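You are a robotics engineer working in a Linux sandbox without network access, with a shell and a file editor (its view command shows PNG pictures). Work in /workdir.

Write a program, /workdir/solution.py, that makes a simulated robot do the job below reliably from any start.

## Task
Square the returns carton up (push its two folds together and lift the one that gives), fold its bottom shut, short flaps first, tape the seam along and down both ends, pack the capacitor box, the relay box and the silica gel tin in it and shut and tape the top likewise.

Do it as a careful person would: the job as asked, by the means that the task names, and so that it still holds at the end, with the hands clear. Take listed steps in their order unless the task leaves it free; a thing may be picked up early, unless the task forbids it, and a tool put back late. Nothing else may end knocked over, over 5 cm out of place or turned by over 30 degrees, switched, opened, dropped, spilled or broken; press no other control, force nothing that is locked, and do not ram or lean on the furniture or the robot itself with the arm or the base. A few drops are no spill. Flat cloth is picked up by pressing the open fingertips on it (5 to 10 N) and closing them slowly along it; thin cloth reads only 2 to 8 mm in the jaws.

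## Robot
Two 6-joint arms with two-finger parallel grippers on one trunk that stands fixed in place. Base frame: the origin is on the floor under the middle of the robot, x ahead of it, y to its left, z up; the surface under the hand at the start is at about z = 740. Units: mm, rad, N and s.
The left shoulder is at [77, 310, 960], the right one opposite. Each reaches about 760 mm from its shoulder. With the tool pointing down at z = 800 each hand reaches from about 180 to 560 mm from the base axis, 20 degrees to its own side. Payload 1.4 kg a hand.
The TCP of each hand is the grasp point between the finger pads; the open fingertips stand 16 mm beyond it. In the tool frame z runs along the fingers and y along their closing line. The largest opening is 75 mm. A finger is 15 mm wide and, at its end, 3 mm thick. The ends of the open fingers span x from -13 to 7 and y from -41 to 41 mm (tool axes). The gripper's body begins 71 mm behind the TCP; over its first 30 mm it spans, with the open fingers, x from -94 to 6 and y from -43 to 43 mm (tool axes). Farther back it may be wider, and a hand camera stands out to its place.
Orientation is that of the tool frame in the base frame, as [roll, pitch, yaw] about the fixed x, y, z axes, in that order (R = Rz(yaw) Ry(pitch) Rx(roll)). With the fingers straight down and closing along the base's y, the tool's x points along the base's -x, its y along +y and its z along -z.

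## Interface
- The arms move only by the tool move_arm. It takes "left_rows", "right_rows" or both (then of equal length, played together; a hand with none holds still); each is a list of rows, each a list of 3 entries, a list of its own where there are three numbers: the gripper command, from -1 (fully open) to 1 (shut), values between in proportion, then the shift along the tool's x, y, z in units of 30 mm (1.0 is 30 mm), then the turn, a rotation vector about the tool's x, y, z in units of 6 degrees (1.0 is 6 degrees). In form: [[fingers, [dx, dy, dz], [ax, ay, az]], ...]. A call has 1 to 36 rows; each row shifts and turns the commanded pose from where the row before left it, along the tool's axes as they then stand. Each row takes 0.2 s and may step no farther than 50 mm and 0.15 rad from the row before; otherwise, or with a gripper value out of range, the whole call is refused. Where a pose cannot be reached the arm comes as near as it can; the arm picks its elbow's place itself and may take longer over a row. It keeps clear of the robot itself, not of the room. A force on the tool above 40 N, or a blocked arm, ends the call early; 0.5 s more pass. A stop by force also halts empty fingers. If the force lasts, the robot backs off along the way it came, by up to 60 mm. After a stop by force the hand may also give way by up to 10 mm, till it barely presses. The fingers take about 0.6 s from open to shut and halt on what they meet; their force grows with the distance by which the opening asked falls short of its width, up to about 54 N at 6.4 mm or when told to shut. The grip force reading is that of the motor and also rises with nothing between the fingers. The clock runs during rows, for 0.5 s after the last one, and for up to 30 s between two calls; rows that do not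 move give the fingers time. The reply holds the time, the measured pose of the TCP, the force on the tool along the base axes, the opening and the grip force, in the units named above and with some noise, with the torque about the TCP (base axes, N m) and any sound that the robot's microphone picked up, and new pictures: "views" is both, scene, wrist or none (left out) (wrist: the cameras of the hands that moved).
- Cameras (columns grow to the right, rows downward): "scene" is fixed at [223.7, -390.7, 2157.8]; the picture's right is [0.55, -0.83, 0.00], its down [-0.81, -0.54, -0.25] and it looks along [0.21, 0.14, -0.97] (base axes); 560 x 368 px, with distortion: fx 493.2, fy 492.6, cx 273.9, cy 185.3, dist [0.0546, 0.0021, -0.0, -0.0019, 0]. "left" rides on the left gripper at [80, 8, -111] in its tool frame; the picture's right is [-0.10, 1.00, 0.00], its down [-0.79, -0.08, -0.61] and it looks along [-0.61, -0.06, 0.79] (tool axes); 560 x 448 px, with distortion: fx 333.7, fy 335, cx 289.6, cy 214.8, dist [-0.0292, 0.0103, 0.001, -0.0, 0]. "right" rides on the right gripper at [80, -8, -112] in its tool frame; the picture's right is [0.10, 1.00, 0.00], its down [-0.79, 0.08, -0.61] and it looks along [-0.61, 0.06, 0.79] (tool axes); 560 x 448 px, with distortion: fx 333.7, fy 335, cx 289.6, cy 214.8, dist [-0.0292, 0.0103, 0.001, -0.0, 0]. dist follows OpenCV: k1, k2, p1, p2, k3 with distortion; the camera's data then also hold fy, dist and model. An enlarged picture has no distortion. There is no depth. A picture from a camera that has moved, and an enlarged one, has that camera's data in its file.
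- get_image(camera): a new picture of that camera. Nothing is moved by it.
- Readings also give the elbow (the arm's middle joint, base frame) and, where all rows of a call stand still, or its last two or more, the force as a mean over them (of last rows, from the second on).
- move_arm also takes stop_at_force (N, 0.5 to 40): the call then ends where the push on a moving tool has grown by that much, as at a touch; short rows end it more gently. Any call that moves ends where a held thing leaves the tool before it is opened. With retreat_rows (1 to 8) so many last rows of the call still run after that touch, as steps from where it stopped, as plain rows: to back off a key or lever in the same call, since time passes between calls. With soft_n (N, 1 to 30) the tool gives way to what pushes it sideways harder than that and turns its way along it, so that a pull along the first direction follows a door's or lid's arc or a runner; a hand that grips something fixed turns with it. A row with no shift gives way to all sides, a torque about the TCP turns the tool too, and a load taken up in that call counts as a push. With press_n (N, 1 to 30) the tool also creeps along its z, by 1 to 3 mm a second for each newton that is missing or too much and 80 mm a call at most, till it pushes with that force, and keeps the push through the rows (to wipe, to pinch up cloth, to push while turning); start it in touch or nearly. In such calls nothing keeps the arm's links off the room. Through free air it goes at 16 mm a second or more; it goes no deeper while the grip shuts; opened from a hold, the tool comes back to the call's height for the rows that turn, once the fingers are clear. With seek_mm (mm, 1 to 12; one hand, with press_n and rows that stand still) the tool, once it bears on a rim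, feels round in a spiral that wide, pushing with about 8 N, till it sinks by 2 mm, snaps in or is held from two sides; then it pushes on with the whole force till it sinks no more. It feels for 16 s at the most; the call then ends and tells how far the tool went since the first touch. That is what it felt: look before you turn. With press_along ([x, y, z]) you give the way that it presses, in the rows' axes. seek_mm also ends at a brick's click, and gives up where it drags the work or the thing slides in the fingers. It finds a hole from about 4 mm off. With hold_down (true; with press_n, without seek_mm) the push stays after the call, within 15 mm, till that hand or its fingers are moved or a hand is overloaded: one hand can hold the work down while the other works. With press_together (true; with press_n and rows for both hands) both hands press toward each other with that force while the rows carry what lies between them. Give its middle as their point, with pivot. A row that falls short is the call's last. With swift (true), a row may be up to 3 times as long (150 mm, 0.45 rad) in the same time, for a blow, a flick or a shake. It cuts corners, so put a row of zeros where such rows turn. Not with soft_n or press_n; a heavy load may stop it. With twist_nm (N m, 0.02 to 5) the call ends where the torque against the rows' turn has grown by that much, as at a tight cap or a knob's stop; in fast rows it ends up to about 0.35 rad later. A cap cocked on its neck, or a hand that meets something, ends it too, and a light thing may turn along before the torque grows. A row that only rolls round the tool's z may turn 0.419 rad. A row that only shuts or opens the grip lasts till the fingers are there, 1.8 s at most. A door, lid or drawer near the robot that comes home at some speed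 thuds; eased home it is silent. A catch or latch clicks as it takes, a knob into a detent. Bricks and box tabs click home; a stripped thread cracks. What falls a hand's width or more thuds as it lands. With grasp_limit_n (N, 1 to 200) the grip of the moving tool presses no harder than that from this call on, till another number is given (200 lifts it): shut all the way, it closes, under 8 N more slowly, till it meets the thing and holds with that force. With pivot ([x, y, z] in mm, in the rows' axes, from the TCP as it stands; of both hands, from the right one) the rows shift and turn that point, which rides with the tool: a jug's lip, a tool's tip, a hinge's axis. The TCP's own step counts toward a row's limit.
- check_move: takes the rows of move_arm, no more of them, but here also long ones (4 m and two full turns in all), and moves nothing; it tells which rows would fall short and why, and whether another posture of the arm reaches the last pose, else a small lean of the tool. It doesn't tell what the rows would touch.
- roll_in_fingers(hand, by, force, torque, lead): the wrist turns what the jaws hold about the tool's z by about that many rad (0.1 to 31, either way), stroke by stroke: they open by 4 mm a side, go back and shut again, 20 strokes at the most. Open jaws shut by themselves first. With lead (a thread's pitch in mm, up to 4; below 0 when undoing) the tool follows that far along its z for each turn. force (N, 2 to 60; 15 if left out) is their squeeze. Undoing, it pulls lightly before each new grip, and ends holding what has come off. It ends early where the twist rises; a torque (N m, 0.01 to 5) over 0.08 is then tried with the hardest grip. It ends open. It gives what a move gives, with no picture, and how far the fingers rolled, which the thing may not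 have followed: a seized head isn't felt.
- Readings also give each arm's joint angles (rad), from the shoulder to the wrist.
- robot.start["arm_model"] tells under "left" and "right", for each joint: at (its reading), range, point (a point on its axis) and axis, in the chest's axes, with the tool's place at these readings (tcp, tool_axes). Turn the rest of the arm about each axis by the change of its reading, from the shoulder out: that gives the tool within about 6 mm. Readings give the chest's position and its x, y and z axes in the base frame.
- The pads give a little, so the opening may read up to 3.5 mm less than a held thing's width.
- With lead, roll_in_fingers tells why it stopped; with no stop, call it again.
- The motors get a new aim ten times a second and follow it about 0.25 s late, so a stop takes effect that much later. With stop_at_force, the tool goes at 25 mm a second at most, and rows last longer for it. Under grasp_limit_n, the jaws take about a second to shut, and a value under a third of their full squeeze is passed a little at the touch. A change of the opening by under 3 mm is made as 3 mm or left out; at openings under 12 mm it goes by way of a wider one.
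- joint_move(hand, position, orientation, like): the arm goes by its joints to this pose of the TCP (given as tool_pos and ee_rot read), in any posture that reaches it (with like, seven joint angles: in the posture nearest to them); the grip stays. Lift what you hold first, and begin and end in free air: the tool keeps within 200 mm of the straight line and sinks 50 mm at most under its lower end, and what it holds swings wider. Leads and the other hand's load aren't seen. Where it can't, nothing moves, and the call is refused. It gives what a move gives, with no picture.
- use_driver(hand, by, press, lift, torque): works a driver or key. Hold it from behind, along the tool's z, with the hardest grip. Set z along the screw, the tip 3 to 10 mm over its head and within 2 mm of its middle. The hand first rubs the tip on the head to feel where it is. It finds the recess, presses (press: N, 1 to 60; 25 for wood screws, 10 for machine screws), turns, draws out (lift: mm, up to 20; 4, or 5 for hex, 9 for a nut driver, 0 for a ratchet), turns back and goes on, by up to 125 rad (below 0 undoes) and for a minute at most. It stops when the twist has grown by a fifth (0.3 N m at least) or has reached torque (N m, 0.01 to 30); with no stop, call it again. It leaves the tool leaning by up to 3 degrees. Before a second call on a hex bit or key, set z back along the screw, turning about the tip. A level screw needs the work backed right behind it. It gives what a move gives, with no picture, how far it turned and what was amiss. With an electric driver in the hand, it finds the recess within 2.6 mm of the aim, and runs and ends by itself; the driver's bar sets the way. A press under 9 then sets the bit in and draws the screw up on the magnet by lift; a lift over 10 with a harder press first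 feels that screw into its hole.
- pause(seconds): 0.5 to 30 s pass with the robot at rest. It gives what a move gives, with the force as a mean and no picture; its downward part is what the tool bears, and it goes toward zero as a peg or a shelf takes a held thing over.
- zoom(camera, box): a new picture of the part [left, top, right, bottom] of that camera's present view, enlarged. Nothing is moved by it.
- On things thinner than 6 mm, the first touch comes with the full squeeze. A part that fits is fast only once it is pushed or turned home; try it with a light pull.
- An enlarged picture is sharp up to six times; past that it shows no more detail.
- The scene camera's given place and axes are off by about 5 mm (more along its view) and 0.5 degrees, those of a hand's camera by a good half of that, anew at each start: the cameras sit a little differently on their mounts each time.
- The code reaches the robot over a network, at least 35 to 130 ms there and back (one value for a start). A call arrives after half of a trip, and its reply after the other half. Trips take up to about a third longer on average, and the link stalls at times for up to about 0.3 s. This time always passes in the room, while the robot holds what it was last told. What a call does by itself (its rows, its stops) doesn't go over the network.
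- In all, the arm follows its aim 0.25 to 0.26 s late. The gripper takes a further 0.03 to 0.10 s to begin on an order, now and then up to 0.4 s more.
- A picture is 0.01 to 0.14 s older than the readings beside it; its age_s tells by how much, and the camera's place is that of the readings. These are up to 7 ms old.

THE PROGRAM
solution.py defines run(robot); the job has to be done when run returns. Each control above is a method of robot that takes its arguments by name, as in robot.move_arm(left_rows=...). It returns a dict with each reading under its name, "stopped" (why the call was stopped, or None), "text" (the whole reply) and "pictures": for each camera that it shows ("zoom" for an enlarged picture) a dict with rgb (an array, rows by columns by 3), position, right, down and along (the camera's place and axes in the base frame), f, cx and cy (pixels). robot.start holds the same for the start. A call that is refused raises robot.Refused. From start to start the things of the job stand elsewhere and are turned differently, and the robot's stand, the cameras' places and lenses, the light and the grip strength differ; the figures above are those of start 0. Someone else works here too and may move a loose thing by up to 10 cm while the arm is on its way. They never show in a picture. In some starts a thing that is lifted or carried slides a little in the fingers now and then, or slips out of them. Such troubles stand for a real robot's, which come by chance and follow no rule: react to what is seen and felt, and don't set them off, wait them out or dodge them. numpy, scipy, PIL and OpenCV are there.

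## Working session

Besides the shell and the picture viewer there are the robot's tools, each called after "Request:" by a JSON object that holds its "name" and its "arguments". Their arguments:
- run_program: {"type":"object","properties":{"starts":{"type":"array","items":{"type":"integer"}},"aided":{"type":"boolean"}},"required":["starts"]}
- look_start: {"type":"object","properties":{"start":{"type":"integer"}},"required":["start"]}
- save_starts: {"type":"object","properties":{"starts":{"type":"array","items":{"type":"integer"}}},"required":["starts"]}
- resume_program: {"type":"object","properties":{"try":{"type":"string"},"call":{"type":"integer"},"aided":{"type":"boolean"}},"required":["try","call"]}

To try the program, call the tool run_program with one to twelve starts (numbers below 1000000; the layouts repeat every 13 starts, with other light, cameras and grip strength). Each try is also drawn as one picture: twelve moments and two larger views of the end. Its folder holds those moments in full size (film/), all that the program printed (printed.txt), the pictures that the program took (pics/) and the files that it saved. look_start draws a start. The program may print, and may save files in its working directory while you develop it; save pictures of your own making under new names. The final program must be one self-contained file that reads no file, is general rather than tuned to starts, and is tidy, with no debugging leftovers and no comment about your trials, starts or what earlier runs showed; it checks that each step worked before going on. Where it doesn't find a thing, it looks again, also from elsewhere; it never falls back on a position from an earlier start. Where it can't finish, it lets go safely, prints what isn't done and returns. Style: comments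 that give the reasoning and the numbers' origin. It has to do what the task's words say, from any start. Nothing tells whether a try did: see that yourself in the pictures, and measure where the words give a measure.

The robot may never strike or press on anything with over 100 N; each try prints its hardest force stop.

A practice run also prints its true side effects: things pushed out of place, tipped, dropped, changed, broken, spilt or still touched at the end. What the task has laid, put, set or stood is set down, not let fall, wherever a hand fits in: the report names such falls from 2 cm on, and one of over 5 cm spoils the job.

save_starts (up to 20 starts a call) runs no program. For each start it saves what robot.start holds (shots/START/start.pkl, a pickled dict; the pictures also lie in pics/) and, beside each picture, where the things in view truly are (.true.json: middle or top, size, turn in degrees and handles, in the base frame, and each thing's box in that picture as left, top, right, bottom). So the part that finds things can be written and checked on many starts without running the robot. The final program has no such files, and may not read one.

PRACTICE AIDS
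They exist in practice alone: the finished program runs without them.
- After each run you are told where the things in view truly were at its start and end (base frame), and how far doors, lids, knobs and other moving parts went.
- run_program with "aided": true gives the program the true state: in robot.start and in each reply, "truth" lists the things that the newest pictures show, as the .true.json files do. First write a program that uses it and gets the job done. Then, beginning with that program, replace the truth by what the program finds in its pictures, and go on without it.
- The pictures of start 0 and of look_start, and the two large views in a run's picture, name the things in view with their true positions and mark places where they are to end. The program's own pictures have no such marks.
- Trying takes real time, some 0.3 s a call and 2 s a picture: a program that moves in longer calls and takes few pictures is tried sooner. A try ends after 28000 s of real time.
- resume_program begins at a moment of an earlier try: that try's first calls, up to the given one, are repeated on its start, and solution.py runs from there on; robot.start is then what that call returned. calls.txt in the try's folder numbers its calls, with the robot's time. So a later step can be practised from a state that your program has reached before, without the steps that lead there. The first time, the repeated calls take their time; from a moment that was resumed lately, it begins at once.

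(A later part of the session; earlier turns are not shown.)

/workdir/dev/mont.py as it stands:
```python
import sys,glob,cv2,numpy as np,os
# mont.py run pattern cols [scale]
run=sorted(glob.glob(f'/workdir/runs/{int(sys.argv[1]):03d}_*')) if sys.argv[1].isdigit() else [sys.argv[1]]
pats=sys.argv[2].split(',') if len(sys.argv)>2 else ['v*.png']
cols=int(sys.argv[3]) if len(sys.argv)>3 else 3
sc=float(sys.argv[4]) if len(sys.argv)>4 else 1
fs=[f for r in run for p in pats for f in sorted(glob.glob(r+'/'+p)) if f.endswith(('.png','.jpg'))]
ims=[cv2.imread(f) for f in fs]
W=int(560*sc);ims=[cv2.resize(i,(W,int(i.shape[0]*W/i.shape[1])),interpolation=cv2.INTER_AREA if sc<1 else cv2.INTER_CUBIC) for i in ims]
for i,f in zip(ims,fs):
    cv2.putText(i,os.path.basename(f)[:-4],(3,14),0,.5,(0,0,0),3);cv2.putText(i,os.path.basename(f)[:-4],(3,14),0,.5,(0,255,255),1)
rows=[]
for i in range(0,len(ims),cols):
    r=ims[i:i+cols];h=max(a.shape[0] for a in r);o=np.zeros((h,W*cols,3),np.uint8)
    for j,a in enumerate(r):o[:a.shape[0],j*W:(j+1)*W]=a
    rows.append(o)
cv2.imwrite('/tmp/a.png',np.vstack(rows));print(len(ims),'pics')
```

```bash
cd /workdir; cat src/g_folding.py
```

```text
class Folding(Bench):
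    """Squares the carton up, folds its flaps and turns it over."""

    def square_up(self):
        if self.carton.skew < 35:
            self.shove(self.opening_spot(), lambda flat: self.opening_room(flat)[0] > 7)
            flat = self.carton
            self.lift_fold(30 if self.trial else 27)
            self.look(flat, skew=8)
        if self.carton.skew < 35:
            self.carton = self.eyes.flat()[0]
            raise Trouble("the carton's fold did not give")

    def opening_room(self, flat):
        """The room for opening the flat carton where it lies, and the left hand's lean and slant."""
        arms, others = self.arms, self.others()
        landings = np.array([flat.at(u, 0, 0) for u in (-235, -215, 215, 235)])
        bare = min(self.table.gap(landings).min() - 8, self.table.gap(flat.rim() - 15 * flat.u).min() + 14)
        if bare < 5 or abs(flat.yaw - 5) > 27:
            return min(bare, 0), None
        right = arms.least_room("right", [tip("right", down(flat.yaw, lean, side), flat.at(u, 0, height)) for u, height, lean, side in (
            (230, 10, 10, -10), (140, 20, 10, -10), (110, 140, 24, -15), (-50, 145, 32, -15))], others, 1)
        ways = list(itertools.product((5, 15, 25, 35), (-33, -42)))
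        rooms = np.min([arms.room("left", *stack(tip("left", down(flat.yaw, lean, min(side, slant)), flat.at(u, 0, 8))
                                                for lean, side in ways), others, 1)
                        for u, slant in ((-245, 0), (-200, 0), (-228, -48))], 0)
        best = np.argmax(np.minimum(rooms, 16))
        return min(bare, right, rooms[best]), ways[best]

    def opening_spot(self):
        """A place near the work spot where the flat carton can be opened even if it lies 2 cm off."""
        best = -np.inf, None
        for yaw in (2, 12, -8):
            flats = [[self.carton.but(x=x, y=y, yaw=yaw) for x in range(320, 501, 20)] for y in range(-420, -119, 20)]
            rooms = np.float32([[min(self.opening_room(flat)[0], 14) for flat in row] for row in flats])
            scores = (rooms + cv2.erode(rooms, np.ones((3, 3)))).ravel()
            best = max(best, *((score - 0.03 * np.linalg.norm(flat.at(-60, 0, 0) - WORK_SPOT), flat)
                               for score, flat in zip(scores, sum(flats, []))), key=lambda spot: spot[0])
            if best[0] > 24:
                break
        return best[1]

    def lift_fold(self, hardest):
        """The left fingertip stands against the left fold. The right one pushes the other fold toward
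        it and lifts. The walls buckle under some 20 N, and that fold swings up on its 170 mm wall."""
        arms, flat, u = self.arms, self.carton, self.carton.u
        pad = vec(-3, 5, 6)
        folds = {"left": flat.at(-226, 0, 1), "right": flat.at(225, 0, 0)}
        lean, side = self.opening_room(flat)[1]

        def poses(force, inward=0.0, up=10.0, angle=0.0, hold=1):
            # The right finger overhangs a little: it then bears on the upper wall, which buckles soonest.
            R = down(flat.yaw, np.interp(angle, (10, 90), (10, 32)), np.interp(angle, (10, 60), (-10, -15)))
            held = down(flat.yaw, lean, np.interp(angle, (60, 105), (side, -48)))
            push = unit((inward - 410) * u - up * Z)
            return {"left": tip("left", held, folds["left"], 0.85 * force * u - hold * max(3.5, 0.3 * force) * Z),
                    "right": place("right", R, pad, folds["right"] - inward * u + up * Z, force * push)}

        def arc(angle):
            # The toggle's push falls off quickly as the wall rises.
            force = np.interp(angle, (8, 12, 20, 30, 45, 75), (hardest, 15, 9, 7, 5, 3))
            return poses(force, 170 - 167 * np.cos(angle * DEG), 3 + 169 * np.sin(angle * DEG), angle)

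        def apart(out, up):
            return {h: (p - out * SIDE[h] * u + up * Z, R) for h, (p, R) in poses(0, hold=0).items()}

        def span():
            return np.linalg.norm(arms.point("right", pad) - arms.point("left"))

        arms.travel(apart(0, 22), self.boxes(), dict(left=1, right=1))
        if not self.still_there():
            return
        for hand in HANDS:
            folds[hand] = folds[hand] + (arms.land(hand) - TABLE_Z) * Z
        # The slanted left finger would dig into the mat if it slid, so the carton is pushed up to it.
        arms.move(apart(0, 0), poses(3, 20), poses(5, 38), poses(11, 38), step=5, settle=3)
        gave, before = min(arms.force(h) @ u * -SIDE[h] for h in HANDS) > 4.5, span()
        for hand, point in (("left", FINGERTIP), ("right", pad)):
            folds[hand] = folds[hand] + u * ((arms.point(hand, point) - folds[hand]) @ u)
        # The folds of a carton that has not opened stay as far apart; at 40 degrees they are 23 mm closer.
        gave = (gave and arms.move(poses(13, 0, 22), poses(16, 0, 30), poses(hardest, 0, 32), step=3, settle=2)
                and arms.move(*[arc(angle) for angle in (*np.arange(10.5, 21, 1.5), *range(22, 41, 3))], step=12)
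                and 11 < before - span() < 45)
        if gave or MOCK:
            # A crease keeps some 60 % of a bend that is held, so the walls are taken beyond square.
            arms.move(*[arc(angle) for angle in range(43, 119, 3)], step=12)
            arms.wait(5)
            arms.move(*[arc(angle) for angle in range(113, 69, -4)], step=10)
            arms.move({"left": arms.shifted("left", -20 * u + 25 * Z), "right": arms.shifted("right", 70 * u + 10 * Z)}, step=10)
            self.carton = flat.moved(x=-62 * u[0], y=-62 * u[1]).but(skew=66)
        else:
            arms.move(poses(0, 0, 20, hold=0), apart(22, 40), step=10)

    def take_flaps(self, grips):
        """Pinches flaps of the working end ({hand: arguments of Carton.pinch})."""
        arms = self.arms
        arms.travel({h: self.carton.pinch(*grip, back=52) for h, grip in grips.items()},
                    self.boxes(), dict.fromkeys(grips, -0.5))
        self.expect(self.still_there(), "the carton has been moved")
        self.expect(arms.move({h: self.carton.pinch(*grip) for h, grip in grips.items()}, step=12), "a finger met a flap's edge")
        arms.fingers(dict.fromkeys(grips, 1), 4, grasp_limit_n=45)
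        self.mind_flaps(grips)

    def mind_flaps(self, hands):
        self.expect(all(1 < self.arms.width(hand) < 8 for hand in hands), "a flap is not in the jaws")

    def leave_flaps(self, hands):
        arms = self.arms
        self.mind_flaps(hands)
        arms.fingers(dict.fromkeys(hands, 0.2))
        arms.move({h: arms.shifted(h, -58 * arms.command[h][1][:, 2]) for h in hands}, step=15)

    def twist(self, farthest):
        """Takes the open sleeve by both long flaps and draws them past each other, to bend its creases
        beyond square. On the way it is carried to the work spot, just clear of the table."""
        arms, now = self.arms, self.carton
        twisted, square = (self.free_spot(now.but(yaw=FOLD_YAW, skew=skew), 25) for skew in (farthest, 90))
        there, back = now.way_to(twisted, 6), twisted.way_to(square, 5)
        stages = [(now, 52), *((c, 0) for c in there + back), (square, 52)]
        grips = {}
        # Pulled apart near two opposite corners, the sleeve has no wish to turn. A flap may
        # be bent by up to 14 degrees, which eases the wrist, and it still springs back.
        for hand, side, askews in (("left", FAR, (0, 12)), ("right", NEAR, (0, -13))):
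            options = list(itertools.product([side], (0, 30, 60, 85, 100), range(-75, 46, 15), (1, -1), askews))
            rooms = np.min([arms.room(hand, *stack(c.pinch(*grip, back=out) for grip in options),
                                      self.others() + c.boxes(side), 0) for c, out in stages], 0)
            grips[hand] = options[np.argmax(np.minimum(rooms, 15) + np.abs(options) @ vec(0, 0.05, -0.02, 0, -0.1))]
            print("   grip", grips[hand], rooms.max())

        def poses(carton, up=5.0):
            return {h: (p + up * Z, R) for h in HANDS for p, R in [carton.pinch(*grips[h])]}

        self.take_flaps(grips)
        arms.move(*map(poses, there), step=12, swing=0.07)
        arms.wait(12)
        arms.move(*map(poses, back), poses(square, 0), step=12, swing=0.07)
        self.carton = square
        self.leave_flaps(HANDS)
        self.look(now, skew=8)

    def true_up(self):
        """The creases spring back by some 35 degrees. A sleeve that is left askew by over 15 degrees
        collapses when its flaps are pushed."""
        if abs(self.carton.skew - 90) > 7:
            self.twist(90 + np.sign(90 - self.carton.skew) * (35 + 6 * self.trial))
        self.expect(abs(self.carton.skew - 90) < 7 + 2 * self.trial, "the carton does not stay square")

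    def stand_up(self):
        """Lifts the near end by its upper flap. The far lower edge slides in until the carton's
        weight is over it; from there on the carton turns about that edge."""
        arms, lying = self.arms, self.carton
        if lying.pitch > 45:
            return
        upright = self.free_spot(lying.but(pitch=90, yaw=FOLD_YAW, skew=max(lying.skew, 70)), 25)
        edge = lying.but(pitch=45).outline()[..., 2].argmin()
        start, end = (c.outline().reshape(-1, 3)[edge] for c in (lying, upright))
        way = []
        for pitch in (0, 12, 24, 36, 48, 58, 68, 78, 87):
            t = min(pitch / 58, 1)
            c = lying.but(pitch=pitch, yaw=lying.yaw + t * (FOLD_YAW - lying.yaw), skew=lying.skew + t * (upright.skew - lying.skew))
            x, y, _ = start + t * (end - start) - c.outline().reshape(-1, 3)[edge]
            # The flap bends a little on the way, which spares the wrist a third of the turn.
            way.append(c.moved(x=x, y=y).bent(FAR, np.interp(pitch, (0, 12, 75, 87), (-15, -5, 7, 19))))

        stages = [(c, 0) for c in way[::2]] + [(way[0], 52), (way[-1], 52)]
        grips = list(itertools.product(range(-60, 91, 30), range(-60, 61, 15), (1, -1)))
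        rooms = np.array([np.min([arms.room(hand, *stack(c.pinch(FAR, *grip, back=back) for grip in grips),
                                            self.others() + c.boxes(FAR), 0) for c, back in stages], 0) for hand in HANDS])
        # Held in the middle and straight on, the carton is least inclined to twist.
        hand, grip = np.unravel_index(np.argmax(np.minimum(rooms, 22) - np.abs(grips) @ vec(0.1, 0.12, 0)), rooms.shape)
        print("   grip", HANDS[hand], grips[grip], rooms[hand, grip], upright.middle)
        hand, grip = HANDS[hand], grips[grip]
        self.eyes.make_way(np.array([c.outline() for c in way]), self.boxes(), [OTHER[hand]])
        self.take_flaps({hand: (FAR, *grip, -15)})
        # Carried a little high, the lower edge slides without catching on the mat.
        poses = [c.pinch(FAR, *grip) for c in (*way[1:], way[-1])]
        arms.move(*[{hand: (p + up * Z, R)} for (p, R), up in zip(poses, (3, 8, 12, 12, 12, 12, 10, 6, 0))], step=15)
        self.carton = upright
        self.leave_flaps([hand])
        self.look(lying, skew=8)
        self.expect(self.carton.pitch > 45, "the carton did not stand up")

    def fold_short_flaps(self):
        """A fingertip on each short flap pushes it in beyond square, so that it stays nearly shut.
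        Pushing off the middle, toward the sharp corners, squares a skewed carton on the way."""
        self.bring(FOLD_YAW, 45)
        arms, carton = self.arms, self.carton
        # Over the goods there is room for 115 degrees: the flap's edge then comes down to 64 mm.
        farthest = 115 if carton.under == SHUT else 125
        aside = np.clip(0.7 * (90 - carton.skew), -19, 19)

        @functools.cache
        def state(angle):
            return carton.but(skew=np.interp(angle, (0, 25), (carton.skew, 90))).bent(LEFT, angle).bent(RIGHT, angle)

        def pose(hand, heading, tilt, slant, angle, off=3.0):
            hinge, half, out, normal = state(angle).flap(LEFT if hand == "left" else RIGHT)
            R = (turn(carton.v, -SIDE[hand] * np.interp(angle, (20, 90), (30, slant)) * DEG)
                 @ turn(carton.u, tilt * DEG) @ down(carton.yaw - heading * SIDE[hand]))
            return tip(hand, R, hinge + 66 * out - off * normal + aside * unit(half))

        ways = {}
        for hand in HANDS:
            other_half = box(carton.at(200 * SIDE[hand], 0, 300), (400, 600, 600), carton.frame)
            ways[hand] = arms.easiest(
                hand, itertools.product((90, 75, 105, 60, 45, 30), (10, 20, 0, 30), (20, 10, 30, 40)),
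                lambda way: [pose(hand, *way, *at) for at in ((0, 45), (30,), (65, 30), (90,), (farthest,))],
                self.others() + state(farthest).boxes() + [other_half], 1, 12)
            print("   grip", ways[hand], arms.least_room(hand, [pose(hand, *ways[hand], *at) for at in ((0, 45), (30,), (65, 30), (90,), (farthest,))], self.others() + state(farthest).boxes() + [other_half], 1))

        def poses(angle, off=3.0):
            return {h: pose(h, *ways[h], angle, off) for h in HANDS}

        arms.travel(poses(0, 45), self.boxes(), dict(left=1, right=1))
        self.expect(self.still_there(), "the carton has been moved")
        self.expect(arms.move(*[poses(angle) for angle in np.linspace(0, farthest, 14)], step=7), "a short flap is blocked")
        arms.wait(20)
        arms.move(*[poses(angle) for angle in np.linspace(farthest, 65, 5)], poses(65, 30), step=12)
        self.carton = state(75)
        view = self.look(skew=5)
        self.expect(is_folded(view, self.carton, LEFT) and is_folded(view, self.carton, RIGHT), "a short flap stands open")

    def fold_long_flap(self, side):
        """The left hand takes a long flap by its left corner and bends it in. For the first one,
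        the right hand holds the short flaps down with the back of its fingers meanwhile."""
        if self.carton.flaps[side]:
            return
        self.bring(FOLD_YAW, 30 if side == FAR and self.carton.under == SHUT else 45)
        arms, carton, s = self.arms, self.carton, 1 if side == FAR else -1
        grip = (103 * s, -74 * s, -s)

        def bend(angles, lower=4.0):
            poses = [carton.bent(side, angle).pinch(side, *grip) for angle in angles]
            arms.move(*[{"left": (p - lower * Z, R)} for p, R in poses], step=12)

        def back_of_fingers(heading, height):
            # Leaning by 39 degrees, the fingers' sloping backs lie level across both flaps.
            R = down(carton.yaw + heading, 39, 0, 180)
            return place("right", R, vec(-53, 0, -25), carton.at(0, -38, carton.top() - 6 + height))

        self.take_flaps({"left": (side, *grip)})
        if side == FAR:
            swept = [b for angle in (0, 16, 32, 48) for b in carton.bent(FAR, angle).boxes()[6:7]]
            heading = arms.easiest("right", range(92, 50, -6), lambda o: [back_of_fingers(o, up) for up in (48, -12)],
                                   self.others() + swept, 1, 15)
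            arms.travel({"right": back_of_fingers(heading, 48)}, self.boxes(), {"right": 1})
            arms.move({"right": back_of_fingers(heading, -12)}, step=7)
            bend(range(8, 49, 8))
            arms.move({"right": back_of_fingers(heading, 45)}, step=10)
            arms.travel({"right": (carton.at(170, -20, carton.top() + 50), down(carton.yaw + 30, 25))},
                        self.others() + carton.bent(side, 48).boxes())
            bend((56, 64, 72, 80, 86))
        else:
            bend((*range(8, 81, 8), 86))
        arms.wait(12)
        bend((75, 65, 55, 50), 0)
        self.leave_flaps(["left"])
        self.carton = carton.bent(side, 47).bent(LEFT, 88).bent(RIGHT, 88)
        self.look(skew=3)

    def tip_over(self):
        """Lifts the carton between two fingertips and turns it by a quarter, its open end toward the
        robot and up. Its centre of gravity lies 13 mm from the middle toward that end. The fingertips
        press 22 mm from there, on the side that is to be up, so that its weight turns it as the wrists do."""
        arms, before = self.arms, self.carton
        after = self.free_spot(before.moved(pitch=90), 25, WORK_SPOT - 20 * X)
        pivot, u = 13 * Z + 22 * after.axes[2], before.u
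        start, end = (c.middle + c.axes @ pivot for c in (before, after))
        clear = 15 + np.linalg.norm((before.outline() - start) @ np.c_[before.v, Z], axis=-1).max()
        high = [vec(x, y, TABLE_Z + clear) for x, y, _ in (start, end)]
        stages = [(start, 0, 24), (start, 0, 0), *((high[0] + t * (high[1] - high[0]), t, 0) for t in np.linspace(0, 1, 5)),
                  (end, 1, 0), (end, 1, 28)]
        obstacles = self.others() + [box((start + end) / 2, (248, 330, 500), before.frame)]

        def pose(hand, way, where, t, out, force=0.0):
            heading, slant, first, last = way
            R = turn(u, (first + t * (last - first)) * DEG) @ turn(before.v, -SIDE[hand] * slant * DEG) @ down(before.yaw + heading)
            return tip(hand, R, where - SIDE[hand] * (124 + out) * u, force * SIDE[hand] * u if force else None)

        ways = {}
        for hand in HANDS:
            options = [(heading, slant, last + by, last) for heading in range(0, 360, 45) for slant in (22, 38, 55)
                       for by in (90, 75, 60, 40) for last in (-30, -15, 0, 15)]
            rooms = np.min([arms.room(hand, *stack(pose(hand, way, *stage) for way in options), obstacles, 1) for stage in stages], 0)
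            ways[hand] = options[np.argmax(np.minimum(rooms, 10) + np.array(options) @ vec(0, -0.02, 0.1, -0.1))]
            print("   grip", ways[hand], rooms[options.index(ways[hand])])

        def poses(*stage):
            return {h: pose(h, ways[h], *stage) for h in HANDS}

        arms.travel(poses(*stages[0]), self.boxes(), dict(left=1, right=1))
        self.expect(self.still_there(), "the carton has been moved")
        arms.move(poses(start, 0, 4), poses(start, 0, 0, 8), step=6, settle=3)
        self.expect(MOCK or all(arms.force(h) @ u * -SIDE[h] > 3 for h in HANDS), "the fingertips missed the carton")
        arms.move(*[poses(*stage, 8) for stage in stages[2:-2]], step=10, swing=0.07, settle=3)
        SNAP(self)
        arms.move(poses(end + 3 * Z, 1, 0, 8), step=6, settle=2)
        arms.move(poses(end, 1, 10), poses(*stages[-1]), step=5)
        self.carton = after

    def turn_over(self):
        if self.carton.flaps == SHUT:
            self.carton = self.carton.but(pitch=-90, flaps=OPEN, under=SHUT)
        for _ in range(4):
            self.carton = self.carton.but(pitch=pitch_of(self.look(), self.carton))
            if self.carton.pitch == 90:
                return
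            self.bring(FOLD_YAW, 50)
            self.tip_over()
        raise Trouble("the carton did not turn over")
```

```bash
cd /workdir; cat src/h_taping.py dev/har.py dev/ck.py dev/show.sh dev/mock.py
```

```text
class Taping(Bench):
    """Handles the tape gun."""

    def take_gun(self, grasp):
        arms = self.arms
        arms.travel({"right": self.gun.pose(grasp, 70)}, self.boxes(), {"right": -0.6})
        view = self.eyes.from_hand("right")
        gun, misfit = fit_outline(view, red_mask(view), self.gun, dict(x=4, y=4, yaw=2))
        self.expect(misfit < 0.45 and np.linalg.norm(gun.centre - self.gun.centre) < 45, "the tape gun is not where it was")
        self.gun = gun
        if arms.move({"right": gun.pose(grasp, 50)}, {"right": gun.pose(grasp)}, step=15):
            arms.fingers({"right": 1}, 4, grasp_limit_n=200)
            self.held["right"], arms.load["right"] = (gun, grasp), grasp.balls()
            arms.move({"right": gun.pose(grasp, 28)}, step=8)
        self.mind_gun()

    def mind_gun(self):
        self.expect(17 < self.arms.width("right") < 27, "the tape gun is not in the hand")  # its handle is 21 mm thick

    def put_gun(self, gun, grasp):
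        arms = self.arms
        arms.move({"right": gun.pose(grasp, -3)}, step=5)
        arms.fingers({"right": -0.6})
        del self.held["right"]
        arms.load["right"], self.gun = NOTHING, gun
        arms.move({"right": gun.pose(grasp, 70)})

    def carry_gun(self, goal):
        """Moves the gun to a goal unless it is there, lying on its side and just clear of the table."""
        arms = self.arms
        if np.linalg.norm(goal.centre - self.gun.centre) < 25 and abs(wrap(goal.yaw - self.gun.yaw)) < 10:
            return
        grasps = [Grasp(tilt, -1, side) for side in (0, 10, 20) for tilt in (20, 32, 45)]
        grasp = arms.easiest("right", grasps, lambda grasp: [gun.pose(grasp, up) for gun in (self.gun, goal) for up in (0, 70)],
                             self.table.tall + self.carton.boxes(), -0.6, 15)
        self.take_gun(grasp)
        gun = self.gun
        self.gun_home = self.gun_home or gun
        way = [gun.moved(t * (goal.x - gun.x), t * (goal.y - gun.y), t * wrap(goal.yaw - gun.yaw)) for t in np.linspace(0, 1, 6)]
        arms.move(*[{"right": gun.pose(grasp, 28)} for gun in way], step=15)
        self.mind_gun()
        self.put_gun(goal, grasp)

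    def return_gun(self):
        home = self.gun_home
        self.carry_gun(home)
        self.find_gun()
        self.expect(np.linalg.norm(home.centre - self.gun.centre) < 25 and abs(wrap(home.yaw - self.gun.yaw)) < 10,
                    "the tape gun is not back in its place")

    def tape(self):
        """The left hand presses the long flaps shut, astride the seam, while the right one tapes."""
        arms = self.arms
        self.bring(TAPE_YAW, 25)
        self.carry_gun(GUN_READY)
        carton = self.carton

        def astride(height, force=0.0):
            return tip("left", down(carton.yaw - 90, 44), carton.at(-35, 0, carton.top() + height), -force * Z)

        arms.travel({"left": astride(85)}, self.boxes(), {"left": -1})
        self.expect(self.still_there(), "the carton has been moved")
        arms.move({"left": astride(45)}, {"left": astride(20, 6)}, {"left": astride(2, 25)}, step=6, settle=2)
        self.expect(MOCK or abs(arms.point("left")[2] - TABLE_Z - carton.top()) < 20, "the flaps do not go flat")
        self.take_gun(TAPING)
        # A strip that has gone astray is covered by the next, laid a little to one side.
        self.roll_tape(carton.but(flaps=SHUT), (0, 6, -6)[self.trial % 3], 0.5 * self.trial)
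        self.carton = carton.but(flaps=SHUT)
        seam = seam_taped(self.look(), self.carton).mean()
        tails = [self.eyes.tail(hand, self.carton, self.boxes()) for hand in HANDS]
        print("      taped", seam, tails)
        # A full tail is 60 mm long. Those of the top run into those of the bottom.
        if not MOCK and (seam < 0.95 or min(tails) < (90 if carton.under == SHUT else 50)):
            self.carton = self.carton.but(flaps=carton.flaps)
            raise Trouble("the tape does not cover the seam and both ends")

    def roll_tape(self, carton, aside, harder):
        """Draws the roller up the right end, along the seam and down the left end. Places are those
        of the roller's axis, from the middle of the carton's top: it has a radius of 12 mm."""
        arms = self.arms
        roller, top = TAPING.in_tool(Gun.ROLLER), carton.at(0, 0, carton.top())
        weights = (TAPING.in_tool(vec(15, -8, 0)), 4), (vec(-44, 0, -70), 4)  # the gun and the hand
        error = vec(0, 0, 0)  # where the roller is read to be, less where it is on the carton
        trim = vec(0, 0, 0)  # what the command needs beyond that

        def pose(u, height, swing, force=0 * X):
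            R = carton.frame @ turn(Y, -swing * DEG) @ np.c_[-Z, X, -Y] @ TAPING.axes
            return place("right", R, roller, top + carton.frame @ (vec(u, 0, height) + error + trim), carton.frame @ force, weights)

        def read():
            return (arms.point("right", roller) - top) @ carton.frame

        def go(*stations, step=8):
            """Gives by how much the roller falls short of the last station."""
            arms.move(*[{"right": pose(*station)} for station in stations], step=step, settle=2)
            self.mind_gun()
            u, height = stations[-1][:2]
            short = vec(u, 0, height) + error - read()
            print("      ", np.round(stations[-1][:3]), "short", short.round(), "F", (arms.force("right") @ carton.frame + 4.5 * Z).round(), "trim", trim.round(), "err", error.round(), arms.sounds.count("rip"))
            return short

        def roll(normal, newtons, *stations, pull=1.2):
            """Along one face. The soft wrist trails and strays, which is made up for as it goes."""
            for station in stations:
                short = go((*station, -newtons * normal + pull * np.cross(normal, Y)))
                self.expect(MOCK or abs(short @ normal) < 28 and np.abs(short).max() < 40, "the roller has lost its way on the carton")
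                trim[:] = np.clip(trim + vec(0.5, 0.8, 0.5) * (short - normal * (normal @ short)), -25, 25)
                error[:] -= 0.7 * normal * (normal @ short) * (not MOCK)

        def beside(height, force=0.0):
            return tip("left", down(carton.yaw - 90, 38, -30), carton.at(-75, 66, carton.top() + height), -force * Z)

        arms.travel({"right": pose(172, -62, -8)}, self.others() + carton.boxes())
        short = go((172, -64, -8))
        error[1] = aside - short[1] - self.eyes.off_seam(carton, arms.point("right", roller))
        trim += short + error
        free = trim.copy()
        go((146, -64, -8))
        # The tape sticks from some 4 N on, and is then heard to rip off the roll.
        # Much more than that would push the carton from under the left hand.
        for newtons in vec(4.7, 5.7, 6.7) + harder:
            roll(X, newtons, (136, -64, -8), (136, -62, -8), pull=0)
            arms.sounds = []
            roll(X, newtons, (136, -50, -8), (136, -38, -8), (136, -26, -8))
            if "rip" in arms.sounds or MOCK:
                break
        roll(X, newtons, (136, -14, -8), (136, -3, -8))
        trim[::2] = free[::2]
        go((134, 8, -6, -3 * X), (126, 20, -3, -1.5 * X), (110, 22, 0, -1.2 * X))
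        roll(Z, 3, (110, 12, 2))
        roll(Z, 5, (110, 12, 2), *[(u, 12, 8) for u in (90, 68, 46, 25)])
        roll(Z, 5, (25, 12, 8), pull=-0.5)
        # The tape now holds the flaps, and the left hand can leave the seam. Should the carton
        # shift meanwhile, the roller goes with it.
        before = read()
        arms.move({"left": arms.shifted("left", 70 * Z)}, step=10)
        arms.fingers({"left": 1})
        arms.move({"left": beside(45)}, {"left": beside(10, 5)}, {"left": beside(0, 17)}, step=10, settle=2)
        error[:2] += (read() - before)[:2]
        roll(Z, 5, *[(u, 12, np.interp(u, (-112, 0), (52, 12))) for u in (0, -25, -50, -72, -94, -112)])
        # The roller drops off the far edge when its axis is 4 to 14 mm beyond, which tells where that edge is.
        for u in range(-126, -190, -9):
            edge = read()[0]
            if go((u, 12, 52, -5 * Z - 1.2 * X))[2] > 9:
                break
        error[0], trim[::2] = edge + 129, free[::2]
        go((-150, -6, 52, -1.2 * Z), (-142, -8, 52, -1.2 * Z))
        roll(-X, 4.2 + harder, (-136, -8, 52), *[(-136, height, 52) for height in (-10, -22, -34, -46, -58, -66)])
        # Drawn away by some 10 cm, the tape snaps.
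        trim[:] = free
        go((-170, -58, 45), (-215, -25, 32), (-205, 50, 22), step=12)
        arms.move({"left": beside(60)}, step=10)
        arms.travel({"right": self.gun.pose(TAPING, 28)}, self.others() + carton.boxes())
        self.mind_gun()
        self.put_gun(self.gun, TAPING)
# development harness for the real program: logging, pictures, truth comparison, checkpoints
from dbg import *
import dbg,time,traceback
from lay import layout
class Counter:
    def __init__(s,robot,n=0):s.robot,s.n,s.start=robot,n,robot.start;s.Refused=getattr(robot,'Refused',RuntimeError)
    def __getattr__(s,k):
        f=getattr(s.robot,k)
        def g(**a):s.n+=1;return f(**a)
        return g
WATCH=set();J=[None];NP=[0];VERB=[1]
def pic(view,name,things=(),marks=()):
    im=view.rgb[:,:,::-1].copy()
    if view.hidden.any():
        m=view.hidden.astype(np.uint8);im[cv2.dilate(m,np.ones((3,3)))>m]=(255,255,0)
    for th in things:
        m=view.drawn(th.outline() if hasattr(th,'outline') else [th.top+th.rim()[0]]);im[cv2.dilate(m,np.ones((3,3)))>m]=(255,0,0)
    for p in marks:cv2.circle(im,np.int32(view.pixels(p)).tolist(),3,(0,0,255),-1)
    NP[0]+=1;f=f'v{NP[0]:03d}_{name}';cv2.imwrite(f+'.jpg',im);pickle.dump(view,open(f+'.pkl','wb'));return f
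def desc(c):
    if isinstance(c,Carton):return f'C({c.x:.0f},{c.y:.0f},y{c.yaw:.0f},p{c.pitch:.0f},s{c.skew:.0f})'
    if isinstance(c,Gun):return f'G({c.x:.0f},{c.y:.0f},y{c.yaw:.0f})'
    if isinstance(c,Good):return f'{c.name[:3]}({np.round(c.top).astype(int)},y{c.yaw:.0f})'
    return str(c)
def tstate(tag=''):
    a=J[0].arms
    if MOCK:return
    t=truth(a);o=[]
    for n,x in sorted(t.items()):
        if 'now' in x:
            if abs(x['now'])>=4 and n!='back wall' and not(n=='right wall' and 'left wall' in t):o.append(''.join(w[0] for w in n.replace('back','k').split()).upper()+f"={x['now']:.0f}")
        elif n=='carton':
            o.append(f"{np.array(x['centre']).astype(int)} y{x['yaw']+90:.0f} t{x['tilt']}")
            th=t['left wall']['now'] if 'left wall' in t else t['right wall']['now'] if 'right wall' in t else 180-t['back wall']['now'] if 'back wall' in t else 90
            u=turn(Z,x['yaw']*DEG)@X;v=np.cross(Z,u);c=vec(*x['centre'])
            if x['tilt']<20:o.append(f"mid={np.round(c+85*np.cos(th*DEG)*u)[:2]}")
            else:
                e=85*np.cos(th*DEG)*u+87*np.sin(th*DEG)*v;e2=85*np.cos(th*DEG)*u-87*np.sin(th*DEG)*v;m=J[0].carton.middle
                o.append(f"mid={np.round(min(c+e,c+e2,key=lambda p:np.linalg.norm((p-m)[:2])))[:2]}")
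        elif n in Good.SIZES and (J[0].carton.under==SHUT or tag=='end'):o.append(f"{n[:3]}{np.array(x['centre']).astype(int)}y{x['yaw']:.0f}t{x['tilt']}")
        elif 'tape' in n and 'gun' not in n:o.append(str(x))
        elif 'gun' in n and isinstance(J[0].held.get('right',[0])[0],Gun):o.append(f"gun{np.round((vec(*x['centre'])-J[0].carton.at(0,0,J[0].carton.top()))@J[0].carton.frame)} y{x['yaw']:.0f} t{x['tilt']}")
    if t:print('   T',tag,*o)
    return t
_fit=fit_outline;LAST=[None]
def fit2(view,mask,guess,steps):
    r=_fit(view,mask,guess,steps)
    if LAST[0] is not view:print('   fit',pic(view,'fit',[r[0]]),desc(r[0]),f'{r[1]:.3f}')
    LAST[0]=view;return r
dbg.fit_outline=fit2
_rim=match_rim
def rim2(view,guess,reach,*a,**k):
    r=_rim(view,guess,reach,*a,**k)
    if reach<200:print('   rim',pic(view,'rim',[r[0]]),desc(r[0]),f'{r[1]:.2f}')
    return r
dbg.match_rim=rim2
def traced(cls,name,after=None):
    f=getattr(cls,name)
    def g(s,*a,**k):
        r=f(s,*a,**k)
        if after:after(s,r,a)
        return r
    setattr(cls,name,g)
if MOCK:
    Eyes.carton=lambda s,g,o,**k:(g[0],0.,None);dbg.is_folded=lambda *a:True;dbg.pitch_of=lambda v,c:c.pitch;dbg.seam_taped=lambda *a:np.ones(3);dbg.tape_along=lambda *a:[1];_r2=rim2;dbg.match_rim=lambda v,g,reach,*a:(g,1.) if reach==30 else _r2(v,g,reach,*a);traced(Bench,'survey',lambda s,r,a:setattr(Table,'update',lambda *a:None));Bench.still_there=lambda s:True;Eyes.off_seam=lambda *a:0;Job.mind_gun=lambda s:0;Job.mind_flaps=lambda *s:0;Bench.find_gun=lambda s:setattr(s,'gun',s.gun or Gun(496,-468,-12));_f2=fit2;dbg.fit_outline=lambda v,m,g,st:(g,0.) if isinstance(g,Gun) else _f2(v,m,g,st)
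traced(Bench,'look',lambda s,r,a:(print(f'  look t={s.arms.reading["clock"]:.0f}',desc(s.carton)),tstate()))
traced(Bench,'plan_shove',lambda s,r,a:print('  shove',desc(a[0]),'->',desc(r[1][-1]),[(g[0].round(),g[2][:,2].round(1)) for g in r[0].values()]))
traced(Eyes,'line_up',lambda s,r,a:print('  lineup',r))
dbg.DEBUG=lambda v,*m:pic(v,'tip',marks=m)
dbg.PINCH=PINCH=[30]
def SNAP(j,cam='scene',things=(),marks=(),r=260):
    if MOCK:return
    v=j.eyes.around(j.carton.at(0,0,180),r) if cam=='scene' else j.eyes.from_hand(cam)
    v.hidden[:]=False;print('   snap',pic(v,cam,things,marks));return v
dbg.SNAP=SNAP
def _mv(s,r,a):
    if sys._getframe(2).f_code.co_name=="go":return tstate() if "go" in WATCH else None
    if VERB[0]:one(s,f'  {sys._getframe(2).f_code.co_name}:{sys._getframe(2).f_lineno}'+('' if r in(True,None) else ' STOP'),list(a[0]) if isinstance(a[0],dict) else HANDS)
    if VERB[0]>1 or sys._getframe(2).f_code.co_name in WATCH:tstate()
traced(Arms,'land',lambda s,r,a:print('   land',a[0],round(r)))
for n in('move','fingers'):traced(Arms,n,_mv)
def go(robot,verb=1,first=None,last=None,extra=()):
    """runs the job's steps with checkpoints; resumes at the checkpoint named in dev/resume.txt"""
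    quiet();VERB[0]=verb;r=Counter(robot);k0=0
    if robot.start['clock']>1 or MOCK and os.environ.get('CK'):
        f=os.environ.get('CK') or open('/workdir/dev/resume.txt').read().strip()
        job,r.n,k0,NP[0]=pickle.load(open(f,'rb'));job.arms.robot=r;print('resumed',f,robot.start['clock'],job.arms.reading['clock'])
        for k,v in dict(held={},trial=0,gun_home=None).items():job.__dict__.setdefault(k,v)
        if MOCK:robot.r=dict(job.arms.reading);Table.update=lambda *a:None
        k0=dict(fold=3,flaps=4,tape=7,flip=8).get(k0,k0)
    else:job=Job(r)
    J[0]=job;t0=time.time()
    for i,(name,f) in enumerate(job.steps()):
        if i<(k0 if first is None else first):continue
        if i:
            job.arms.robot=None;rd=job.arms.reading;job.arms.reading={k:v for k,v in rd.items() if k not in('pictures','truth')}
            pickle.dump((job,r.n,i,NP[0]),open(f'ck_{i}.pkl','wb'));job.arms.robot=r
        if last is not None and i>last:break
        print(f'== {i} {name} call={r.n} t={job.arms.reading["clock"]:.0f} real={time.time()-t0:.0f} cpu={time.process_time():.0f}')
        try:ok=job.attempt(name,f)
        except Exception as e:
            print('FAILED',name,repr(e));traceback.print_exc(file=sys.stdout,limit=-3);ok=False
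        if not ok:print('GAVE UP',name);break
    else:job.stand_back();print('DONE')
    print('END t=%.0f'%job.arms.reading['clock']);tstate('end')
# ck.py RUN START STEP: prepares a resume and prints the call number
import sys,glob,pickle
sys.path.insert(0,'/workdir/dev')
from dbg import *
f=f'/workdir/runs/{int(sys.argv[1]):03d}_start{sys.argv[2]}/ck_{sys.argv[3]}.pkl';x=pickle.load(open(f,'rb'))
open('/workdir/dev/resume.txt','w').write(f);print('call',x[1],'clock',x[0].arms.reading['clock'],[l for l in open(f.split('ck_')[0]+'calls.txt') if l.startswith(f'{x[1]} ')])
#!/bin/bash
# show.sh RUN 'egrep pattern' [width]
for d in /workdir/runs/$(printf %03d $1)_start*; do echo "#### $(basename $d)"; grep -aE "$2" $d/out.txt | cut -c1-${3:-170}; done
import sys,pickle,os,glob,importlib.util
sys.path.insert(0,'/workdir/dev')
import lib
from lib import *
class Mock:
    """kinematic stand-in: catches reach and collision warnings before a real try"""
    def __init__(s,start,run=None,clock=None):
        s.start=pickle.load(open(f'/workdir/shots/{start}/start.pkl','rb'))
        import json
        s.truth=json.load(open(f'/workdir/shots/{start}/pics/000_scene.true.json'))
        if isinstance(s.truth,dict):s.truth=s.truth['things']
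        for t in s.truth:
            if t['name'].endswith('left wall'):t['now']=10
        if run:
            f=open(glob.glob(f'/workdir/runs/{run:03d}_*')[0]+'/log.pkl','rb')
            try:
                while True:
                    r=pickle.load(f)[-1]
                    if r['clock']<=clock+.3:s.start.update(r)
            except EOFError:pass
        s.r={k:v for k,v in s.start.items() if k!='pictures'};s.r['text']='';s.r['stopped']=None
    def move_arm(s,**k):
        r=dict(s.r);r['stopped']='force' if 'stop_at_force' in k else None
        for h in H:
            p=A(*r[h+'_tool_pos']);R=Ro.from_euler('xyz',r[h+'_ee_rot']).as_matrix()
            rows=k.get(h+'_rows',[])
            if 'stop_at_force' in k:rows=rows[:len(rows)//2]
            for g,d,a in rows:
                assert np.linalg.norm(d)*30<=50 and np.linalg.norm(a)*6*D<=.15,(d,a)
                p=p+R@A(*d)*30;R=R@Ro.from_rotvec(A(*a)*6*D).as_matrix()
            if rows:r[h+'_grip_width']=max(37.5*(1-g),float(os.environ.get('W',3)))
            r[h+'_tool_pos']=p;r[h+'_ee_rot']=Ro.from_matrix(R).as_euler('xyz')
        r['clock']+=.5+.2*max(len(k.get(h+'_rows',[])) for h in H);s.r=r;return r
    def check_move(s,**k):return {'truth':s.truth,'text':''}
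    def pause(s,**k):return s.r
    def get_image(s,camera):return {'pictures':{camera:s.start['pictures'][camera]}}
    def zoom(s,camera,box):return {'pictures':{'zoom':s.start['pictures'][camera]}}
    def joint_move(s,hand,position,orientation,**k):
        s.r=dict(s.r);s.r[hand+'_tool_pos']=position;s.r[hand+'_ee_rot']=orientation;return s.r
if __name__=='__main__':
    os.makedirs('/tmp/mock',exist_ok=True);os.chdir('/tmp/mock')
    sp=importlib.util.spec_from_file_location('sol','/workdir/solution.py');m=importlib.util.module_from_spec(sp);sp.loader.exec_module(m)
    a=sys.argv[1:]
    try:m.run(Mock(int(a[0]),*([int(a[1]),float(a[2])] if len(a)>1 else [])))
    finally:
        sys.stdout=sys.__stdout__;L=open('out.txt').read().split('\n');last=''
        for l in L:
            if l.startswith(('WARN','COLL','!')):print(l.replace('np.float64','')[:120],'  after',last[:20])
            elif not l.startswith('   S'):last=l
        print('mock end',L[-3][:30] if len(L)>2 else '')
```

```bash
cd /workdir; python3 dev/mont.py 64 'v054_rim.jpg v055_rim.jpg v060_rim.jpg v065_rim.jpg' 2; grep -aE "rim|T |grip" runs/064_start6/out.txt | cut -c1-200 | tail -32
```

```text
   grip (0, 25, 0) [ 7.8 26.4 37.1 12.6 -0.  -0. ]
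   grip 23 (180, 30, 0) [330.  80. 786.] 60 (180, 30, 0)
   rim v054_rim cap([602 323 788],y157) 0.66
   T  KBF=90 cap[599 328 769]y-21t0 [ 507 -161  792] y14 t90 mid=[ 423. -184.] rel[494 263 766]y-79t0 RBF=90 RW=89 sil[611 190 769]y-178t14
   T  KBF=90 cap[599 328 769]y-21t0 [ 507 -161  792] y14 t90 mid=[ 423. -184.] rel[494 263 766]y-79t0 RBF=90 RW=89 sil[611 190 769]y-178t14
   T  KBF=90 cap[598 325 769]y-22t0 [ 507 -161  792] y14 t90 mid=[ 423. -184.] rel[494 263 766]y-79t0 RBF=90 RW=89 sil[611 190 769]y-178t14
   T  KBF=90 cap[595 325 820]y-22t1 [ 507 -161  792] y14 t90 mid=[ 423. -184.] rel[494 263 766]y-79t0 RBF=90 RW=89 sil[611 190 769]y-178t14
   T  KBF=90 cap[330  83 789]y-119t2 [ 507 -161  792] y14 t90 mid=[ 423. -184.] FBF=90 LBF=90 LW=89 rel[494 263 766]y-79t0 sil[611 190 769]y-178t14
   T  KBF=90 cap[331  83 761]y-119t0 [ 507 -161  792] y14 t90 mid=[ 423. -184.] FBF=90 LBF=90 LW=89 rel[494 263 766]y-79t0 sil[611 190 769]y-178t14
   T  KBF=90 cap[331  83 761]y-119t0 [ 507 -161  792] y14 t90 mid=[ 423. -184.] LBF=90 LW=89 rel[494 263 766]y-79t0 sil[611 190 769]y-178t14
   rim v055_rim cap([331 100 786],y60) 0.20
   T  KBF=90 cap[331  83 761]y-119t0 [ 507 -161  792] y14 t90 mid=[ 423. -184.] FBF=90 rel[494 263 766]y-79t0 RBF=90 RW=89 sil[611 190 769]y-178t14
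   T  KBF=90 cap[331  83 761]y-119t0 [ 507 -161  792] y14 t90 mid=[ 423. -184.] FBF=90 rel[494 263 766]y-79t0 RBF=90 RW=89 sil[611 190 769]y-178t14
   rim v059_rim cap([333  88 788],y61) 0.95
   grip (0, 25, 0) [ 6.9 25.5 37.1 12.6 -0.  -0. ]
   rim v060_rim cap([331  99 788],y60) 0.19
   T  KBF=90 cap[331  83 761]y-119t0 [ 507 -161  792] y14 t90 mid=[ 423. -184.] FBF=90 rel[494 263 766]y-79t0 RBF=90 RW=89 sil[611 190 769]y-178t14
   T  KBF=90 cap[331  83 761]y-119t0 [ 507 -161  792] y14 t90 mid=[ 423. -184.] FBF=90 rel[494 263 766]y-79t0 RBF=90 RW=89 sil[611 190 769]y-178t14
   rim v064_rim cap([333  88 788],y61) 0.95
   grip (0, 25, 0) [ 6.6 25.3 37.1 12.6  0.   0. ]
   rim v065_rim cap([330  97 788],y60) 0.23
   T  KBF=90 cap[331  83 761]y-119t0 [ 507 -161  792] y14 t90 mid=[ 423. -184.] FBF=90 rel[494 263 766]y-79t0 RBF=90 RW=89 sil[611 190 769]y-178t14
   T  KBF=90 cap[331  83 761]y-119t0 [ 507 -161  792] y14 t90 mid=[ 423. -184.] FBF=90 rel[494 263 766]y-79t0 RBF=90 RW=89 sil[611 190 769]y-178t14
   rim v069_rim cap([333  88 788],y61) 0.95
   grip (0, 25, 0) [ 6.6 25.2 37.1 12.6 -0.   0. ]
   rim v070_rim cap([330  97 788],y61) 0.22
   T  KBF=90 cap[331  83 761]y-119t0 [ 507 -161  792] y14 t90 mid=[ 423. -184.] FBF=90 rel[494 263 766]y-79t0 RBF=90 RW=89 sil[611 190 769]y-178t14
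   T  KBF=90 cap[331  83 761]y-119t0 [ 507 -161  792] y14 t90 mid=[ 423. -184.] FBF=90 rel[494 263 766]y-79t0 RBF=90 RW=89 sil[611 190 769]y-178t14
   rim v074_rim cap([333  88 788],y61) 0.95
   grip (0, 25, 0) [ 6.6 25.2 37.1 12.6 -0.   0. ]
   rim v075_rim cap([331  98 788],y60) 0.19
   T end KBF=90 cap[331  83 761]y-119t0 [ 507 -161  792] y14 t90 mid=[ 423. -184.] FBF=90 LBF=90 LW=89 rel[494 263 766]y-79t0 RBF=90 sil[611 190 769]y-178t14Traceback (most recent call last):
  File "/workdir/dev/mont.py", line 17, in <module>
    cv2.imwrite('/tmp/a.png',np.vstack(rows));print(len(ims),'pics')
                             ~~~~~~~~~^^^^^^
    return _nx.concatenate(arrs, 0, dtype=dtype, casting=casting)
           ~~~~~~~~~~~~~~~^^^^^^^^^^^^^^^^^^^^^^^^^^^^^^^^^^^^^^^
ValueError: need at least one array to concatenate
```

View /tmp/a.png

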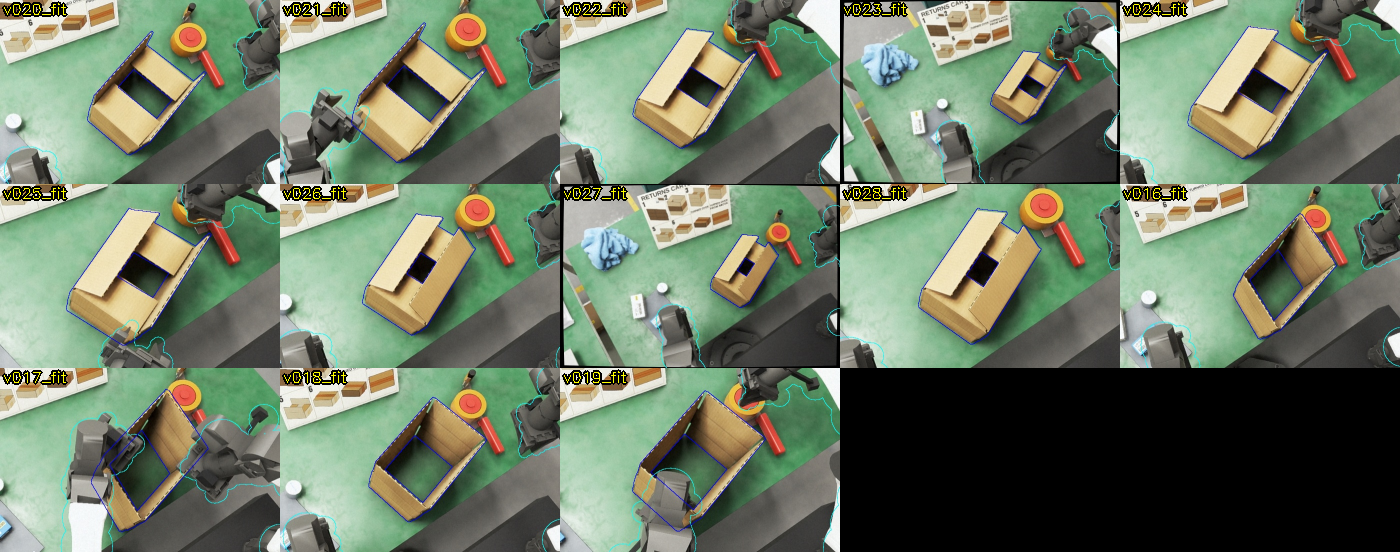

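```bash
cd /workdir; cat dev/mont.py; python3 - <<'E'
import cv2,numpy as np
ims=[cv2.imread(f'runs/064_start6/{n}_rim.jpg') for n in('v054','v055')]
cv2.imwrite('/tmp/a.png',np.hstack(ims))
E
```

```text
import sys,glob,cv2,numpy as np,os
# mont.py run pattern cols [scale]
run=sorted(glob.glob(f'/workdir/runs/{int(sys.argv[1]):03d}_*')) if sys.argv[1].isdigit() else [sys.argv[1]]
pats=sys.argv[2].split(',') if len(sys.argv)>2 else ['v*.png']
cols=int(sys.argv[3]) if len(sys.argv)>3 else 3
sc=float(sys.argv[4]) if len(sys.argv)>4 else 1
fs=[f for r in run for p in pats for f in sorted(glob.glob(r+'/'+p)) if f.endswith(('.png','.jpg'))]
ims=[cv2.imread(f) for f in fs]
W=int(560*sc);ims=[cv2.resize(i,(W,int(i.shape[0]*W/i.shape[1])),interpolation=cv2.INTER_AREA if sc<1 else cv2.INTER_CUBIC) for i in ims]
for i,f in zip(ims,fs):
    cv2.putText(i,os.path.basename(f)[:-4],(3,14),0,.5,(0,0,0),3);cv2.putText(i,os.path.basename(f)[:-4],(3,14),0,.5,(0,255,255),1)
rows=[]
for i in range(0,len(ims),cols):
    r=ims[i:i+cols];h=max(a.shape[0] for a in r);o=np.zeros((h,W*cols,3),np.uint8)
    for j,a in enumerate(r):o[:a.shape[0],j*W:(j+1)*W]=a
    rows.append(o)
cv2.imwrite('/tmp/a.png',np.vstack(rows));print(len(ims),'pics')
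```

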